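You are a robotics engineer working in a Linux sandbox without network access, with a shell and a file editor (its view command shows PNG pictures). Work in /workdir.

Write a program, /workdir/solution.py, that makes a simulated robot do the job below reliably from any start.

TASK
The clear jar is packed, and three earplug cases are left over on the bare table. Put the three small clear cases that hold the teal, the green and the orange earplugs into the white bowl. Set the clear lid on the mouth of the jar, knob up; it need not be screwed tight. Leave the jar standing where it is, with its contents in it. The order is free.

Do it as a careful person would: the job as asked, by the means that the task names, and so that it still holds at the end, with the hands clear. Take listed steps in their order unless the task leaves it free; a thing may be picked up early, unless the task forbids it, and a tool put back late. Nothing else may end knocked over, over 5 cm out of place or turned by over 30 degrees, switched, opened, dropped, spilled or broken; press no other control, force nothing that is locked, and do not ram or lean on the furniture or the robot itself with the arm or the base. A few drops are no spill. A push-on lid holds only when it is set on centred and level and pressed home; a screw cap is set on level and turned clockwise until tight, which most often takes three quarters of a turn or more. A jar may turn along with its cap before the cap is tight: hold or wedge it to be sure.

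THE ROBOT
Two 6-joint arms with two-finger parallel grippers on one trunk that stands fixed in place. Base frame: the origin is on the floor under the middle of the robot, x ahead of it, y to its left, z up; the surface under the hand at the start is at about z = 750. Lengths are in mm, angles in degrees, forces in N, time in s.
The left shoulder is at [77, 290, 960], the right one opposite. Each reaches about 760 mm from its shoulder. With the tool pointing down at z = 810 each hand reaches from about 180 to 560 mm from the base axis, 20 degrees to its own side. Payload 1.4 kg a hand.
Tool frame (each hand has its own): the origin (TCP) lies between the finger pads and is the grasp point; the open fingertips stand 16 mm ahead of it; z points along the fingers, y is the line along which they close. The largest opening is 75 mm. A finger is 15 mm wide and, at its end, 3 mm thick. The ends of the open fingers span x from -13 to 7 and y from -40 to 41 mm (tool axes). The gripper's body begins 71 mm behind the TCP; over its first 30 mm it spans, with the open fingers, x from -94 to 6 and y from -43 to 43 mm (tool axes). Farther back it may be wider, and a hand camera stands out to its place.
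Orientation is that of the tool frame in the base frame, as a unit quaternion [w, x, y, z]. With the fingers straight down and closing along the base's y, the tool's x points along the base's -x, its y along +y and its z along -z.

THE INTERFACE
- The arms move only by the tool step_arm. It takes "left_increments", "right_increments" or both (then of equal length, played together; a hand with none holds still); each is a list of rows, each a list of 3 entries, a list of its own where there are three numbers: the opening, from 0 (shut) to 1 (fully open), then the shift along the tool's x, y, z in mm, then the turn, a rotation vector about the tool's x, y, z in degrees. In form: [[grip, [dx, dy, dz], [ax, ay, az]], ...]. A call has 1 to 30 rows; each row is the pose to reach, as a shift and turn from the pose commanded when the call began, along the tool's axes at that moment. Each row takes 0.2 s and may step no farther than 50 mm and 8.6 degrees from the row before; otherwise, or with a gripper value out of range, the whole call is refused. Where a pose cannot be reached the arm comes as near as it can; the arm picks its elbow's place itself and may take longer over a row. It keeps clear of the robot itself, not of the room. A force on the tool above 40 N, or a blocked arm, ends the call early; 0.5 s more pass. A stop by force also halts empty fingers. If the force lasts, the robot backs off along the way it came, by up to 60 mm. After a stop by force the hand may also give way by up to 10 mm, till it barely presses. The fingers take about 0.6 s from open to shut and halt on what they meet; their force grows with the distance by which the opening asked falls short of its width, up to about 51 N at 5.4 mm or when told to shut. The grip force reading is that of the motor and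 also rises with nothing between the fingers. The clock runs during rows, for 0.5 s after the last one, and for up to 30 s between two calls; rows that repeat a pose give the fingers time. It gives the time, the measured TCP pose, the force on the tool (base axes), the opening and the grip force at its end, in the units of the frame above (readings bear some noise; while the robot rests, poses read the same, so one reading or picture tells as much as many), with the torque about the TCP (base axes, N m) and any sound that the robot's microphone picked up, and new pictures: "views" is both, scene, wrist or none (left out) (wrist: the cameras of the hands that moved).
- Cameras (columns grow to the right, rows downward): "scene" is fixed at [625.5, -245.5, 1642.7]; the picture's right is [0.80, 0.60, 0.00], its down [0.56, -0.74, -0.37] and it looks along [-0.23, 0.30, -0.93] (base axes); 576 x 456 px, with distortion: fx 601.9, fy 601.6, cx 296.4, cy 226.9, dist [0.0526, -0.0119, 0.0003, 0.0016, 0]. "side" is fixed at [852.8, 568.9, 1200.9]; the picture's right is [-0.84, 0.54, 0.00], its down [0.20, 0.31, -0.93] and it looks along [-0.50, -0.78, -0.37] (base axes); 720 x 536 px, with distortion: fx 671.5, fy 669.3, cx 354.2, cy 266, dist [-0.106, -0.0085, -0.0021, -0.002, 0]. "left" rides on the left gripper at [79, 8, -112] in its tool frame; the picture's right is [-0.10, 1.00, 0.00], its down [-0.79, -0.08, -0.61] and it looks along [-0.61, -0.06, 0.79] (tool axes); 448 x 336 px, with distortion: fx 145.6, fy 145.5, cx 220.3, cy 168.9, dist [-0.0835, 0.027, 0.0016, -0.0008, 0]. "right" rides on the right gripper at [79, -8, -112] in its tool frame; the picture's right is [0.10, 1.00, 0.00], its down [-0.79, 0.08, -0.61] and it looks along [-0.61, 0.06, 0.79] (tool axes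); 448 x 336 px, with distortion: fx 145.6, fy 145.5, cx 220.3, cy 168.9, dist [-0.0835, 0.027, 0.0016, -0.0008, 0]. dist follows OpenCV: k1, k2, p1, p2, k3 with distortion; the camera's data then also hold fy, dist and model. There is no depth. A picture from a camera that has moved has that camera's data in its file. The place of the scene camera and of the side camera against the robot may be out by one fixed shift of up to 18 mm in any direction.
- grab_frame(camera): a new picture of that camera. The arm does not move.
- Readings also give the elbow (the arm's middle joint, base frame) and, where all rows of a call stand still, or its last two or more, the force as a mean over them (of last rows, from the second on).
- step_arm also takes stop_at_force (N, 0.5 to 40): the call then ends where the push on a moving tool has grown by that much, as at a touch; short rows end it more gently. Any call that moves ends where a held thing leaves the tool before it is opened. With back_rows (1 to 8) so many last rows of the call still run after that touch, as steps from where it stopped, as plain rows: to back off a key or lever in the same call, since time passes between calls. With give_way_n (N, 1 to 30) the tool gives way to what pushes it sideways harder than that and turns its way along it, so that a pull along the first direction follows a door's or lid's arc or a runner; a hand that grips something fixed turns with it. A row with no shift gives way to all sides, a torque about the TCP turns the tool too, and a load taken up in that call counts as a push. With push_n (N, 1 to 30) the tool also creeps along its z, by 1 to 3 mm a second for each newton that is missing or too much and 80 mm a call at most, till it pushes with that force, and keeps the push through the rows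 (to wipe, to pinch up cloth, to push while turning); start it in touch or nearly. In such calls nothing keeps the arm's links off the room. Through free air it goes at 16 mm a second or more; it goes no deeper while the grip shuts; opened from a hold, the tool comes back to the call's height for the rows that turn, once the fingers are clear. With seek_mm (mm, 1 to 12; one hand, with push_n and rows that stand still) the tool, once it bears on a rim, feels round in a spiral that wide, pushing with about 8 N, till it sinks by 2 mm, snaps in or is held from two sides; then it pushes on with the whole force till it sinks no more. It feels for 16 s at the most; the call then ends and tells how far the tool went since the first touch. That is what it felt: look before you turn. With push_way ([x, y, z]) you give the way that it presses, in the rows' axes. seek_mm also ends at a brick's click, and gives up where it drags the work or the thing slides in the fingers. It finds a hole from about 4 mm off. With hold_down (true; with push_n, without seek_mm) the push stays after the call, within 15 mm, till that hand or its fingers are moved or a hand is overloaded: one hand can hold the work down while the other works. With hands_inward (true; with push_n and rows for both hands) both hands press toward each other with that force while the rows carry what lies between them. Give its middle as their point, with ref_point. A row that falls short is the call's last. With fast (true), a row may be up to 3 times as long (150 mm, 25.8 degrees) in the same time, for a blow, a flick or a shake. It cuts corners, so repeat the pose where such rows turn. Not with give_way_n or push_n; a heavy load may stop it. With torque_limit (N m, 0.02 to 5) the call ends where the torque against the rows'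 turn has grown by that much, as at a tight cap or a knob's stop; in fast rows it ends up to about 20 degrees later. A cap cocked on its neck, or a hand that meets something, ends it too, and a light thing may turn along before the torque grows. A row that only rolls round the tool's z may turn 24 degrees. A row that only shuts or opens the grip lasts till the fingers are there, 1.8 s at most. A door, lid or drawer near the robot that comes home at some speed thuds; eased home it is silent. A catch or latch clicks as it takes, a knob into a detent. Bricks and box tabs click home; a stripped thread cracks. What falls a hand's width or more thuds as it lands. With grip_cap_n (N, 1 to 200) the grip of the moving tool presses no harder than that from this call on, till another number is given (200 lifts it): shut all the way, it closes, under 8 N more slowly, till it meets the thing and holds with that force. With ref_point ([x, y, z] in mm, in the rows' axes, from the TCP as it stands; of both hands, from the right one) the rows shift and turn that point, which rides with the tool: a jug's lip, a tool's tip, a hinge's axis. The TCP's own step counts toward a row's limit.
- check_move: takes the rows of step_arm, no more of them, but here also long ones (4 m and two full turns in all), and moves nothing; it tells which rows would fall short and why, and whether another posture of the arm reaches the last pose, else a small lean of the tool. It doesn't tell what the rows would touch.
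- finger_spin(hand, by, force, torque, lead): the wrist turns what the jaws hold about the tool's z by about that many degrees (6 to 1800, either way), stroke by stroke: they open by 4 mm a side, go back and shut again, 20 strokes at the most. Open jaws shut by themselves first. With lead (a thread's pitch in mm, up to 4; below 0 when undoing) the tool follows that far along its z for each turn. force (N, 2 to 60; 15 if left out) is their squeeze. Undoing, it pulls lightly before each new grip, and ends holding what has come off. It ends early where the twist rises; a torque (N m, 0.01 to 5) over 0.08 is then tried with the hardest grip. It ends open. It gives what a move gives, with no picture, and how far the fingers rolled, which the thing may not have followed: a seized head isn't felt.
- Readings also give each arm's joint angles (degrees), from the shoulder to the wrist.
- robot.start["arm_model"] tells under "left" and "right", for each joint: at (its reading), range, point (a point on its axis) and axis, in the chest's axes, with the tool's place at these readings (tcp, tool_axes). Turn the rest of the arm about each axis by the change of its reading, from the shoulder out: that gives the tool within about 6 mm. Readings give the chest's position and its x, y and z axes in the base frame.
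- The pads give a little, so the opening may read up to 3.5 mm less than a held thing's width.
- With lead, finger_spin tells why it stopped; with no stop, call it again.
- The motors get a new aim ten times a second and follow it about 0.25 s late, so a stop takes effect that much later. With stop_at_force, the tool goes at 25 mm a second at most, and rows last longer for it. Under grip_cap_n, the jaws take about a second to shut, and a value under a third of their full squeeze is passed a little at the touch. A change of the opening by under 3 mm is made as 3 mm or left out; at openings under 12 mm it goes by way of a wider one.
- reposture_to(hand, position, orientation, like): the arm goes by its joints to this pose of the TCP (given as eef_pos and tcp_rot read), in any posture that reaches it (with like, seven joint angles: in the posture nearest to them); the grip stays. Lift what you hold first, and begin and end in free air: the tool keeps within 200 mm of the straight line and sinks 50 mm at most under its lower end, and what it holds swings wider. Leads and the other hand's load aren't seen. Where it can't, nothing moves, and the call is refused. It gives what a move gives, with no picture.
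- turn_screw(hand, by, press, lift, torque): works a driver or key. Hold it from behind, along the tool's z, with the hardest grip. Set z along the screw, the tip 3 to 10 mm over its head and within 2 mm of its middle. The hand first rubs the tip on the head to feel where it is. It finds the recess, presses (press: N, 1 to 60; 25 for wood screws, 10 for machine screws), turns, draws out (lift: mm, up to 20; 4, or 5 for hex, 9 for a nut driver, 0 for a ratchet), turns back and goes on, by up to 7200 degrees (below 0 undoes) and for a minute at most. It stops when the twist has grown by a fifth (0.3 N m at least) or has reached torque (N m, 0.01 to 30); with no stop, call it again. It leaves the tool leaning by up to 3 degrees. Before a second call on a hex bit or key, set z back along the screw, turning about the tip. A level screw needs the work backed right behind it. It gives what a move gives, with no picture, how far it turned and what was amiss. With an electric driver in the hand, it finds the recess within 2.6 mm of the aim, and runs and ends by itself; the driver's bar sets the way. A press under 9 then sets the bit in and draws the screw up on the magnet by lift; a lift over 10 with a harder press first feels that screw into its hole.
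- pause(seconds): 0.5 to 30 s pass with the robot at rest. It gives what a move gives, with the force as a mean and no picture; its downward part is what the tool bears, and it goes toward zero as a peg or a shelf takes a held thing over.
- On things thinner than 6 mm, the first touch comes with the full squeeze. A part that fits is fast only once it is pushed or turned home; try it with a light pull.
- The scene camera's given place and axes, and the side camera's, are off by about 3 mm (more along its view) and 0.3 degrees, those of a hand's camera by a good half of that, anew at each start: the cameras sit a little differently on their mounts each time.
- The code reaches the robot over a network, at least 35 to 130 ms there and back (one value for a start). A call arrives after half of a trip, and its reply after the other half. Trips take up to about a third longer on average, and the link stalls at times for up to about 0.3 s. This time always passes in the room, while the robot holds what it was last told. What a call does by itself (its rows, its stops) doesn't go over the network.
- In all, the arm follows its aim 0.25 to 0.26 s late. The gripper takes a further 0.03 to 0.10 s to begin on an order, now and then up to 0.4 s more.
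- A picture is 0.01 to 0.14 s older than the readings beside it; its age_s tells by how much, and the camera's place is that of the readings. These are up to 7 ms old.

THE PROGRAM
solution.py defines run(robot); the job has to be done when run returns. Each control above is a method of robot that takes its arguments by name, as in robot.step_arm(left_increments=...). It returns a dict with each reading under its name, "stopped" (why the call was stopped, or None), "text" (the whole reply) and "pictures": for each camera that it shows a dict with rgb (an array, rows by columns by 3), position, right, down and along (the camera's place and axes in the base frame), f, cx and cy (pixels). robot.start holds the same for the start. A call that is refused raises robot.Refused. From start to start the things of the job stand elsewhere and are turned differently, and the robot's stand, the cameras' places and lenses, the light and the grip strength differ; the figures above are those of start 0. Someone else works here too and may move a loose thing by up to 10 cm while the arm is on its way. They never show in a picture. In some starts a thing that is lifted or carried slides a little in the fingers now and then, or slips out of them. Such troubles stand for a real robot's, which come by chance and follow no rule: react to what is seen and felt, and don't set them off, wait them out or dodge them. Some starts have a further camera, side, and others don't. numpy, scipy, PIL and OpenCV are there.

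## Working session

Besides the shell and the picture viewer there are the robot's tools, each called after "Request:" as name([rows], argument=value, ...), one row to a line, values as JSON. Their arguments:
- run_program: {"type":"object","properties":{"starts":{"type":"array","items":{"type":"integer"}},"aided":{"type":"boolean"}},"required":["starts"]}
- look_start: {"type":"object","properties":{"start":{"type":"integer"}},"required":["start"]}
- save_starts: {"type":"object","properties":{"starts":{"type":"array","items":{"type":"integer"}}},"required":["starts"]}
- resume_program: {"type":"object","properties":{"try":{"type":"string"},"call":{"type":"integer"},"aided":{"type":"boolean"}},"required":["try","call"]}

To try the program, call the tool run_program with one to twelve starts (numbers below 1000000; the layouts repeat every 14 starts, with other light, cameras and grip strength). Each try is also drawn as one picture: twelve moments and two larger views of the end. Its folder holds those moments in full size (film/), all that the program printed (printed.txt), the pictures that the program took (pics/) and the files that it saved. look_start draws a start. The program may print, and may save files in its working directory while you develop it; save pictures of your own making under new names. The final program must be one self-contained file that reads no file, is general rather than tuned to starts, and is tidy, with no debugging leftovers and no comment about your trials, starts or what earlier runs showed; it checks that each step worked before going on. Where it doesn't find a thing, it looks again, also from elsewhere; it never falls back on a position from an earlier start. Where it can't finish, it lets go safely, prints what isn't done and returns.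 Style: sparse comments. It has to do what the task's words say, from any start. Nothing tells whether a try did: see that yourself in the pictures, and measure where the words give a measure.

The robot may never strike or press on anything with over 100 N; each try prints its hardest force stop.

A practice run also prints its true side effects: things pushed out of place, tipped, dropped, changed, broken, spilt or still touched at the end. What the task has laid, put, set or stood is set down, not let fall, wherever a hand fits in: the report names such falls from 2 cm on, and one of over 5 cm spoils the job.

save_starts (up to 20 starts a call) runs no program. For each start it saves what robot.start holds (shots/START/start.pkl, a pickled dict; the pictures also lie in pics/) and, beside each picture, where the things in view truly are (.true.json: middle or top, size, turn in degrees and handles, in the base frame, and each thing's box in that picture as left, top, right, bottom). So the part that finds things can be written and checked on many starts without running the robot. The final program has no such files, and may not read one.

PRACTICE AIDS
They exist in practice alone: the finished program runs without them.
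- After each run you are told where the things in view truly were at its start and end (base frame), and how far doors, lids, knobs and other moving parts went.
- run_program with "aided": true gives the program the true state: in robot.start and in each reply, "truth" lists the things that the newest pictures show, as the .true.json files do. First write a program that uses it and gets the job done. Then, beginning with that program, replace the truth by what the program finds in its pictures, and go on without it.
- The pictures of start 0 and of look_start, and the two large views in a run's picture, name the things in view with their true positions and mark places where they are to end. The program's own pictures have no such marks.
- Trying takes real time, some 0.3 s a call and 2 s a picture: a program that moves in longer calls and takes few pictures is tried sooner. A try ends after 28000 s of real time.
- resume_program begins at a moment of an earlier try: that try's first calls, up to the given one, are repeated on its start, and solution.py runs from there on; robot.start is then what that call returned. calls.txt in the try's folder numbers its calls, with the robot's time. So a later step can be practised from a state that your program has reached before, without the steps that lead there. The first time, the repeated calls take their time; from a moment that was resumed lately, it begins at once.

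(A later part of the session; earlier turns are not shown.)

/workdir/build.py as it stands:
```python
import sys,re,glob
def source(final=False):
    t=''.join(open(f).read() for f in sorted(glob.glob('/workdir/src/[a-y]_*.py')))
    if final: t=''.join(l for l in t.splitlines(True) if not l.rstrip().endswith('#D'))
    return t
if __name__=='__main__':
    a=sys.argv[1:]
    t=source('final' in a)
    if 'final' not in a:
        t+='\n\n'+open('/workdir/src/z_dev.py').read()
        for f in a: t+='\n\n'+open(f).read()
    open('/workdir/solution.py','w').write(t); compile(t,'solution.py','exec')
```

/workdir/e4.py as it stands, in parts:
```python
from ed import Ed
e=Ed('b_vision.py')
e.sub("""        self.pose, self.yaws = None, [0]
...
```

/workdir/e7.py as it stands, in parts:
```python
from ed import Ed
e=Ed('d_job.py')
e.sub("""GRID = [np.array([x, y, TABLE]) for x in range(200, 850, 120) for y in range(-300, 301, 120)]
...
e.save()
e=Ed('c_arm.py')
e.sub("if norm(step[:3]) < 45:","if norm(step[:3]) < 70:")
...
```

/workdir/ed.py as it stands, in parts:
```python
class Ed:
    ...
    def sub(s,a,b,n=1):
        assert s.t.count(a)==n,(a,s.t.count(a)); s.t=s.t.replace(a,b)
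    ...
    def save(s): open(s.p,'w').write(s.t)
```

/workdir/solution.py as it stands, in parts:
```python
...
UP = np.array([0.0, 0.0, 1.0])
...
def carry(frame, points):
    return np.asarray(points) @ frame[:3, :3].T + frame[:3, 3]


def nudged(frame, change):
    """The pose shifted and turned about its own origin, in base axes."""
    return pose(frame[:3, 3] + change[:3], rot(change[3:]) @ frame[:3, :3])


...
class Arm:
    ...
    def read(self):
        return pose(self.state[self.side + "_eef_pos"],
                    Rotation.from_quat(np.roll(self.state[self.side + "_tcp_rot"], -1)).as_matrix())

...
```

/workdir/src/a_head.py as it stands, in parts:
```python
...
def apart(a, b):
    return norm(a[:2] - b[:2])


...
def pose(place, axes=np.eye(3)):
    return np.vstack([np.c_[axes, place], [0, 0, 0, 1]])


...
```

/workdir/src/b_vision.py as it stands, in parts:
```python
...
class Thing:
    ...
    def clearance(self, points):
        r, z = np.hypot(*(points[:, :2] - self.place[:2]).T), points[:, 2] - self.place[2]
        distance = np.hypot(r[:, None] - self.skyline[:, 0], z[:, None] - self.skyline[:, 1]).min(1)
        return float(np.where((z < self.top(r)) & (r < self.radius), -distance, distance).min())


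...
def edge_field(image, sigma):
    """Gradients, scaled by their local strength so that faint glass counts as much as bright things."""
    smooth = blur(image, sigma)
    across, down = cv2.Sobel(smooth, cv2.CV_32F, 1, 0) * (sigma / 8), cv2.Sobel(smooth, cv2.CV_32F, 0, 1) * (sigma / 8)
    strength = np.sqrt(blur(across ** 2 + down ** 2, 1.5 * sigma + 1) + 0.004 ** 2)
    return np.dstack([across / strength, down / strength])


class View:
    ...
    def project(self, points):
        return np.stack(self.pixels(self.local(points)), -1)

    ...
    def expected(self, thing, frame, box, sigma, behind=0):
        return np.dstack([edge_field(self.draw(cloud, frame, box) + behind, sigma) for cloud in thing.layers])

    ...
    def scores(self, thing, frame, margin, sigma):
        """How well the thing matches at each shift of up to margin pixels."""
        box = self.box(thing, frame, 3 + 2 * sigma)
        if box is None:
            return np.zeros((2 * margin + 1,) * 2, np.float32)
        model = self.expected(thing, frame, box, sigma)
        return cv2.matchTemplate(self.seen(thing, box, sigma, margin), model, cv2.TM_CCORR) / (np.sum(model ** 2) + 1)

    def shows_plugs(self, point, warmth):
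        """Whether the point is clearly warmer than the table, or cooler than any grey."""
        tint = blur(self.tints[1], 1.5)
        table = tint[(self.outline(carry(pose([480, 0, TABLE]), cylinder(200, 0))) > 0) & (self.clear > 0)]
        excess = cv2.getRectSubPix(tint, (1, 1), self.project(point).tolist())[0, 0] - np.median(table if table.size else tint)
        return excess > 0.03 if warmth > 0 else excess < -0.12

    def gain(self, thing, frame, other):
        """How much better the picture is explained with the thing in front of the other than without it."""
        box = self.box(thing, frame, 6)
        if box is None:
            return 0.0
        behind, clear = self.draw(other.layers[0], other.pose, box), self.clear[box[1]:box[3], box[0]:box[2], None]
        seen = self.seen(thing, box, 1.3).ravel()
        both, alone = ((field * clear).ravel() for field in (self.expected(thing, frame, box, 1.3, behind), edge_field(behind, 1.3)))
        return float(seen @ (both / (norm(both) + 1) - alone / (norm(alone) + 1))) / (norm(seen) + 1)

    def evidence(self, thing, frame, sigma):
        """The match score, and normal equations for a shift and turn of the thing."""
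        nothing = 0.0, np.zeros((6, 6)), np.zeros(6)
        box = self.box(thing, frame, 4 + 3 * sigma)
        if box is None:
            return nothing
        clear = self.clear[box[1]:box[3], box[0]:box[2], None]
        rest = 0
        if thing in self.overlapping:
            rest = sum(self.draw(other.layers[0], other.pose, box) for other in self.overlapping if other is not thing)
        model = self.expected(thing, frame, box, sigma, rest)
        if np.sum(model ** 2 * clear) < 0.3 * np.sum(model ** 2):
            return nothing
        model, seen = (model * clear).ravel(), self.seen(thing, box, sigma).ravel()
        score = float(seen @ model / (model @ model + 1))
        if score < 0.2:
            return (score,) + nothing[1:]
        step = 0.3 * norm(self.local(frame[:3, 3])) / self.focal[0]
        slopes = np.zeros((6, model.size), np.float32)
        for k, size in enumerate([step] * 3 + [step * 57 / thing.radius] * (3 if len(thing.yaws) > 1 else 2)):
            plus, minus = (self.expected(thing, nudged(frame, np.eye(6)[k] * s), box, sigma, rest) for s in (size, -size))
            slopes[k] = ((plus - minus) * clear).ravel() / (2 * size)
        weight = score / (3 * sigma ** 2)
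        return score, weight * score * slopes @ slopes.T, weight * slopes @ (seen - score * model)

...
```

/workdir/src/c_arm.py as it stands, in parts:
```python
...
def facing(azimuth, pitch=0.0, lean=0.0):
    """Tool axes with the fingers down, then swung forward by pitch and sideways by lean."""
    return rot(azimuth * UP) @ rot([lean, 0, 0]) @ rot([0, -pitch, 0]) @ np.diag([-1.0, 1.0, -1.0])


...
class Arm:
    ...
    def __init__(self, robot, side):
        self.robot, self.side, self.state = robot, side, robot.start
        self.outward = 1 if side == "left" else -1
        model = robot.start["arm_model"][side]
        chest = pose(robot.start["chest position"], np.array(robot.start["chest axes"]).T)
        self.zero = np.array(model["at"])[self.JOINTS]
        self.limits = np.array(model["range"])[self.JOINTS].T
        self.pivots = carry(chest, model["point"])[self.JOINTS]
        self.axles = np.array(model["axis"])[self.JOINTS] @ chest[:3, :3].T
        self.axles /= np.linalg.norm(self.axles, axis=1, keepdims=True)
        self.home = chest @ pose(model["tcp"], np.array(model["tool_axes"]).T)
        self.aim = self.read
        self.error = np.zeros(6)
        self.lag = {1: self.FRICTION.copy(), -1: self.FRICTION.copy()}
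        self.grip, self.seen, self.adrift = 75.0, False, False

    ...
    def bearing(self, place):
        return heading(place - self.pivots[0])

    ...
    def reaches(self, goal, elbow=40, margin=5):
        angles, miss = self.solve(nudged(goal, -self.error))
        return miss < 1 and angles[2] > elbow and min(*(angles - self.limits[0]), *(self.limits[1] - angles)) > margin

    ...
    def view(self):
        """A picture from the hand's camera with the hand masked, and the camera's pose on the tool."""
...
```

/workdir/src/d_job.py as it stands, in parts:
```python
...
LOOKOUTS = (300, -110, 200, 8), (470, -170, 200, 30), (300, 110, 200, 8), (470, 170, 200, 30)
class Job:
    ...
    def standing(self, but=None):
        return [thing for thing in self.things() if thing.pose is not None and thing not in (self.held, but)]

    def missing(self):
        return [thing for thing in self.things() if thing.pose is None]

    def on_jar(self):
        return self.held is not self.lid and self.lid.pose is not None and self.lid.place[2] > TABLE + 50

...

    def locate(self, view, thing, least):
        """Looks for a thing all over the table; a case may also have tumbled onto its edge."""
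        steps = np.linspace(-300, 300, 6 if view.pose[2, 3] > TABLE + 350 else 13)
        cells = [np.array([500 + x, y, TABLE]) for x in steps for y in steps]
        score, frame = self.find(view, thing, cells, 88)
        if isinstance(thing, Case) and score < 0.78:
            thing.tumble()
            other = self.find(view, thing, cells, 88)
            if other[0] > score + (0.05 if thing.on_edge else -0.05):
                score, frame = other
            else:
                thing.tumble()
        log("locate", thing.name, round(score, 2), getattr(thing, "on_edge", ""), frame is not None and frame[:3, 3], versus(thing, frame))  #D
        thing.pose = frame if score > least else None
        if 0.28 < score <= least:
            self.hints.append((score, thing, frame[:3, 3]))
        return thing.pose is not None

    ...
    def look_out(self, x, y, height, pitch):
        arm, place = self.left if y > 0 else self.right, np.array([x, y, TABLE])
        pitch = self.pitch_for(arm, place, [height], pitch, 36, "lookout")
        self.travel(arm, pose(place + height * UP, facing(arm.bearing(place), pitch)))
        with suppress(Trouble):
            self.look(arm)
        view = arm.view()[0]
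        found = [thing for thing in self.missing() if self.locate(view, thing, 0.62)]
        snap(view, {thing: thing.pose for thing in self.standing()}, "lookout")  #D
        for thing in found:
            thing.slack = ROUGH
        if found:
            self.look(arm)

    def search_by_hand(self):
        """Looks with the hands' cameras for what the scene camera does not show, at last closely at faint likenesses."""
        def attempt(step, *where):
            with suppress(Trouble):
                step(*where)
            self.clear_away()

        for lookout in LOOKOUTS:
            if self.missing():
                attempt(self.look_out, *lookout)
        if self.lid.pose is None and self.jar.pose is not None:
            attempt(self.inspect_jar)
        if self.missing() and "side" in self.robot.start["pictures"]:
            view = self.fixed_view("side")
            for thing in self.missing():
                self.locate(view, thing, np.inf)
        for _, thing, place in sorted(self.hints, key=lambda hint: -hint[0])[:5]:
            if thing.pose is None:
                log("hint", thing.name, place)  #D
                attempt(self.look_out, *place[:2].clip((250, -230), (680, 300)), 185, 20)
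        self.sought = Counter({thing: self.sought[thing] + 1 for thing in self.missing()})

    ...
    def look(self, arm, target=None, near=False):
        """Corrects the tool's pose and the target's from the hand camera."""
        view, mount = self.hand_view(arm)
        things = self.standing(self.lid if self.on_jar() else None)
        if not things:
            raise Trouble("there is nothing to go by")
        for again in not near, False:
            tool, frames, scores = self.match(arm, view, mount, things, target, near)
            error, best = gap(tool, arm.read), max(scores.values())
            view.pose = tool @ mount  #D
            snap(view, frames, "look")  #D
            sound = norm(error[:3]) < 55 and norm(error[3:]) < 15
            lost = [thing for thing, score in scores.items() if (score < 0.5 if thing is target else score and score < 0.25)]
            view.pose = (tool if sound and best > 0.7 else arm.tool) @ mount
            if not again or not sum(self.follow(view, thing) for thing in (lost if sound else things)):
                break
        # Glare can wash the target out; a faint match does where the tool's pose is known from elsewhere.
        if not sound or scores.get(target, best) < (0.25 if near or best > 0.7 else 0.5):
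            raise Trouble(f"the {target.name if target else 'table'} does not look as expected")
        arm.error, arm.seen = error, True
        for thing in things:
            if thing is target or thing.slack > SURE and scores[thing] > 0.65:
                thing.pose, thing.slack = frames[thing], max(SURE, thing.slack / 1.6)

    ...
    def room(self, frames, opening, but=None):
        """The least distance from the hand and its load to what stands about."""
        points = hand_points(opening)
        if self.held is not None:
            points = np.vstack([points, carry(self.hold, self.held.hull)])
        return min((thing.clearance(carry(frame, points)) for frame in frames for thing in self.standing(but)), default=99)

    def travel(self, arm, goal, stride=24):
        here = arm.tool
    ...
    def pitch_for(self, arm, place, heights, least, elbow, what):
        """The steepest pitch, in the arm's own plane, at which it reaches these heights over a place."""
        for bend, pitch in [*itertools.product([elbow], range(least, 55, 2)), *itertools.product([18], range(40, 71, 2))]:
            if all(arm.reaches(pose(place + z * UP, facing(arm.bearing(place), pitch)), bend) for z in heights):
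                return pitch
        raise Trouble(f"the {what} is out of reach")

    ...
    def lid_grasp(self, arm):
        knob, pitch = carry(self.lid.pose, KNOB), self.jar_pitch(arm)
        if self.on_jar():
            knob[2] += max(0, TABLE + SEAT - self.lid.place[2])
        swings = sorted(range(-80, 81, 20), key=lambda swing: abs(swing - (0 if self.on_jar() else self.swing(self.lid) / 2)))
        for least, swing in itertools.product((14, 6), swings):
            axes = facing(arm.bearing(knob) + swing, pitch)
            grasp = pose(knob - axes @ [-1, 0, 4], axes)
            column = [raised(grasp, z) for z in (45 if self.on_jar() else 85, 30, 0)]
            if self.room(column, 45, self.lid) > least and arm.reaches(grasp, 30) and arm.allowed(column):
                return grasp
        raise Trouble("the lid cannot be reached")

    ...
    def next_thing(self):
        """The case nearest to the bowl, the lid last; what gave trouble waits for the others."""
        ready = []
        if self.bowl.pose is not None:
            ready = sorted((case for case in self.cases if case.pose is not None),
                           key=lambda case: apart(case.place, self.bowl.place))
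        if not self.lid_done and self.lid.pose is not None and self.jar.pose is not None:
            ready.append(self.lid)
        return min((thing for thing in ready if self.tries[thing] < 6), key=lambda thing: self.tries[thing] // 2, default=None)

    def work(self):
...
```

View /workdir/runs/021_start15/o_212_lookout.png

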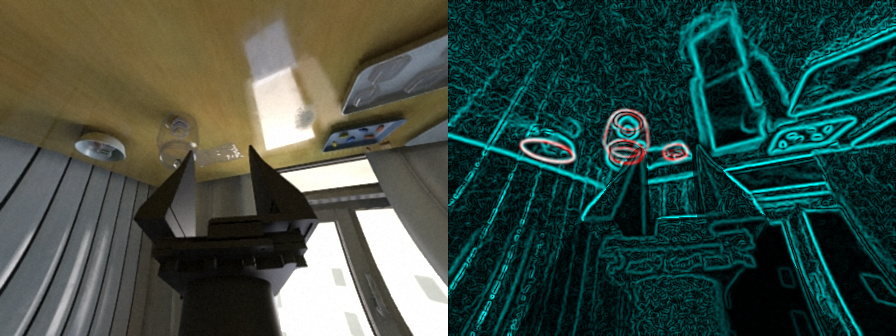

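View /workdir/runs/021_start15/o_217_survey.png

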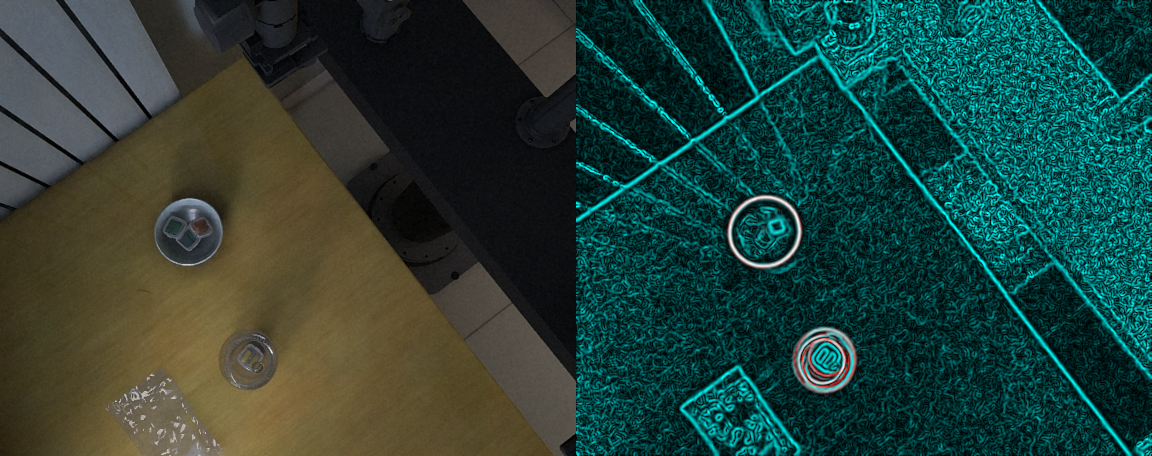

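```bash
cd /workdir; cat ed.py; python - <<'E'
from ed import Ed
e=Ed('d_job.py')
e.sub('''        for lookout in LOOKOUTS:
            if self.missing():
                attempt(self.look_out, *lookout)
        if self.lid.pose is None and self.jar.pose is not None:
            attempt(self.inspect_jar)
''','''        if self.tries[self.lid] and self.lid.pose is None and self.jar.pose is not None:
            attempt(self.inspect_jar)
        for lookout in LOOKOUTS:
            if self.missing():
                attempt(self.look_out, *lookout)
''')
e.sub('''    def locate(self, view, thing, least):
''','''    def locate(self, view, thing, least, within=np.inf):
''')
e.sub('''        thing.pose = frame if score > least else None
        if 0.28 < score <= least:
            self.hints.append((score, thing, frame[:3, 3]))
''','''        thing.pose = frame if score > least and apart(frame[:3, 3], view.pose[:3, 3]) < within else None
        if thing.pose is None and score > 0.28:
            self.hints.append((score, thing, frame[:3, 3]))
''')
e.sub('self.locate(view, thing, 0.62)]','self.locate(view, thing, 0.62, 340)]')
e.save()
E
grep -n "locate" runs/019_start206/out.txt | head -30
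```

```text
class Ed:
    def __init__(s,p): s.p='/workdir/src/'+p; s.t=open(s.p).read()
    def sub(s,a,b,n=1):
        assert s.t.count(a)==n,(a,s.t.count(a)); s.t=s.t.replace(a,b)
    def between(s,a,b,new):
        i=s.t.index(a); j=s.t.index(b,i) if b else len(s.t); s.t=s.t[:i]+new+s.t[j:]
    def save(s): open(s.p,'w').write(s.t)
3:[5] locate bowl 0.64  [ 598.4 -134.6  750. ] vs true [-4.6 -1.6]
4:[5] locate jar 0.25  [ 268.3 -346.   750. ] vs true [-343.7 -543. ]
5:[5] locate lid 0.28  [ 304.3 -346.8  750. ] vs true [-155.7 -516.8]
6:[5] locate orange case 0.26 True [333.5  48.1 750. ] vs true [0.5 3.1]
7:[5] locate teal or green case 0.0 False False 
8:[5] locate teal or green case 0.0 False False 
11:[9] locate jar 0.3  [ 868.6 -152.9  750. ] vs true [ 256.6 -349.9]
12:[9] locate lid 0.45  [ 659.7 -156.1  750. ] vs true [ 199.7 -326.1]
13:[9] locate orange case 0.76 False [331.8  50.5 750. ] vs true [-1.2  5.5]
14:[9] locate teal or green case 0.95 False [406.8 -24.4 750. ] vs true [-2.2  2.6]
15:[9] locate teal or green case 0.0 False False 
20:[16] locate jar 0.46  [691.8 322.2 750. ] vs true [ 79.8 125.2]
21:[16] locate lid 0.86  [449.2 160.  750. ] vs true [-10.8 -10. ]
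22:[16] locate teal or green case 0.92 False [373.2  97.5 750. ] vs true [-8.8 -4.5]
27:[23] locate jar 0.13  [668.3 315.8 750. ] vs true [ 56.3 118.8]
31:[29] locate jar 0.4  [542.9 -65.9 750. ] vs true [ -69.1 -262.9]
33:[32] locate jar 0.72  [598.5 206.3 750. ] vs true [-13.5   9.3]
37:[37] locate jar 0.73  [606.1 189.2 750. ] vs true [-5.9 -7.8]
138:[147] locate teal or green case 0.0 False False 
139:[147] locate teal or green case 0.0 False False 
140:[147] locate orange case 0.0 False False 
181:[194] locate teal or green case 0.0 False False 
182:[194] locate teal or green case 0.0 False False 
183:[194] locate orange case 0.0 False False 
```

```bash
cd /workdir; python build.py final; wc solution.py; awk 'length>120{print FILENAME":"FNR": "length}' solution.py; grep -n -E "\b(log|snap|tell|versus|lid_truth|DEV|truth|open\()" solution.py; python -m pyflakes solution.py 2>&1 | head; python -m pycodestyle --max-line-length=120 solution.py 2>&1 | head; python - <<'E'
import ast,re
t=open('solution.py').read()
tree=ast.parse(t)
names=[n.name for n in ast.walk(tree) if isinstance(n,(ast.FunctionDef,ast.ClassDef))]
names+=[x.id for n in tree.body if isinstance(n,ast.Assign) for tg in n.targets for x in ast.walk(tg) if isinstance(x,ast.Name)]
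names+=list({n.attr for n in ast.walk(tree) if isinstance(n,ast.Attribute) and isinstance(n.ctx,ast.Store)})
print([n for n in set(names) if len(re.findall(r'\b'+n+r'\b',t))<2])
E
grep -n "#" solution.py
```

```text
 1222  6956 57872 solution.py
solution.py:300: 127
solution.py:310: 133
solution.py:333: 122
solution.py:705: 121
solution.py:792: 125
solution.py:847: 123
solution.py:990: 122
solution.py:1042: 126
solution.py:1174: 127
python3.13: No module named pyflakes
python3.13: No module named pycodestyle
['run', 'outward']
68:# Shapes
179:# Pictures
387:    # The unknowns are the tool's pose, the map's scale and each thing's own pose.
407:# Arms
587:# The job
624:    # Looking
796:        # Glare can wash the target out; a faint match does where the tool's pose is known from elsewhere.
836:            # On the neck the rings of lid and jar merge, and the lid's tilt is better known from before.
840:    # Moving
947:    # The cases
1017:            # The flatter the hand, the lower its camera.
1033:    # The lid
1139:    # The whole
```

```bash
cd /workdir; python - <<'E'
from ed import Ed
e=Ed('c_arm.py')
e.sub('        self.outward = 1 if side == "left" else -1\n','')
e.save()
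e=Ed('b_vision.py')
e.sub('''        excess = cv2.getRectSubPix(tint, (1, 1), self.project(point).tolist())[0, 0] - np.median(table if table.size else tint)
''','''        excess = cv2.getRectSubPix(tint, (1, 1), self.project(point).tolist())[0, 0]
        excess -= np.median(table if table.size else tint)
''')
e.sub('''        both, alone = ((field * clear).ravel() for field in (self.expected(thing, frame, box, 1.3, behind), edge_field(behind, 1.3)))
''','''        both = (self.expected(thing, frame, box, 1.3, behind) * clear).ravel()
        alone = (edge_field(behind, 1.3) * clear).ravel()
''')
e.sub('''            plus, minus = (self.expected(thing, nudged(frame, np.eye(6)[k] * s), box, sigma, rest) for s in (size, -size))
''','''            change = np.eye(6)[k] * size
            plus, minus = (self.expected(thing, nudged(frame, step), box, sigma, rest) for step in (change, -change))
''')
e.save()
e=Ed('d_job.py')
e.sub('''        """Looks with the hands' cameras for what the scene camera does not show, at last closely at faint likenesses."""
''','''        """Looks with the hands' cameras for what the scene camera does not show, then closely at faint likenesses."""
''')
e.sub('''            lost = [thing for thing, score in scores.items() if (score < 0.5 if thing is target else score and score < 0.25)]
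''','''            lost = [thing for thing, score in scores.items()
                    if (score < 0.5 if thing is target else score and score < 0.25)]
''')
e.sub('''        return min((thing.clearance(carry(frame, points)) for frame in frames for thing in self.standing(but)), default=99)
''','''        return min((thing.clearance(carry(frame, points)) for frame in frames for thing in self.standing(but)),
                   default=99)
''')
e.sub('''        for bend, pitch in [*itertools.product([elbow], range(least, 55, 2)), *itertools.product([18], range(40, 71, 2))]:
            if all(arm.reaches(pose(place + z * UP, facing(arm.bearing(place), pitch)), bend) for z in heights):
                return pitch
''','''        for bend, pitches in (elbow, range(least, 55, 2)), (18, range(40, 71, 2)):
            for pitch in pitches:
                if all(arm.reaches(pose(place + z * UP, facing(arm.bearing(place), pitch)), bend) for z in heights):
                    return pitch
''')
e.sub('''        swings = sorted(range(-80, 81, 20), key=lambda swing: abs(swing - (0 if self.on_jar() else self.swing(self.lid) / 2)))
        for least, swing in itertools.product((14, 6), swings):
''','''        liked = 0 if self.on_jar() else self.swing(self.lid) / 2
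        for least, swing in itertools.product((14, 6), sorted(range(-80, 81, 20), key=lambda a: abs(a - liked))):
''')
e.sub('''        return min((thing for thing in ready if self.tries[thing] < 6), key=lambda thing: self.tries[thing] // 2, default=None)
''','''        ready = [thing for thing in ready if self.tries[thing] < 6]
        return min(ready, key=lambda thing: self.tries[thing] // 2, default=None)
''')
e.save()
E
sed -i 's/plus, minus = (self.expected(thing, nudged(frame, step), box, sigma, rest) for step in (change, -change))/plus, minus = (self.expected(thing, nudged(frame, d), box, sigma, rest) for d in (change, -change))/' src/b_vision.py
python build.py final; awk 'length>120{print FILENAME":"FNR": "length}' solution.py; python build.py
```

```text
(no output)
```

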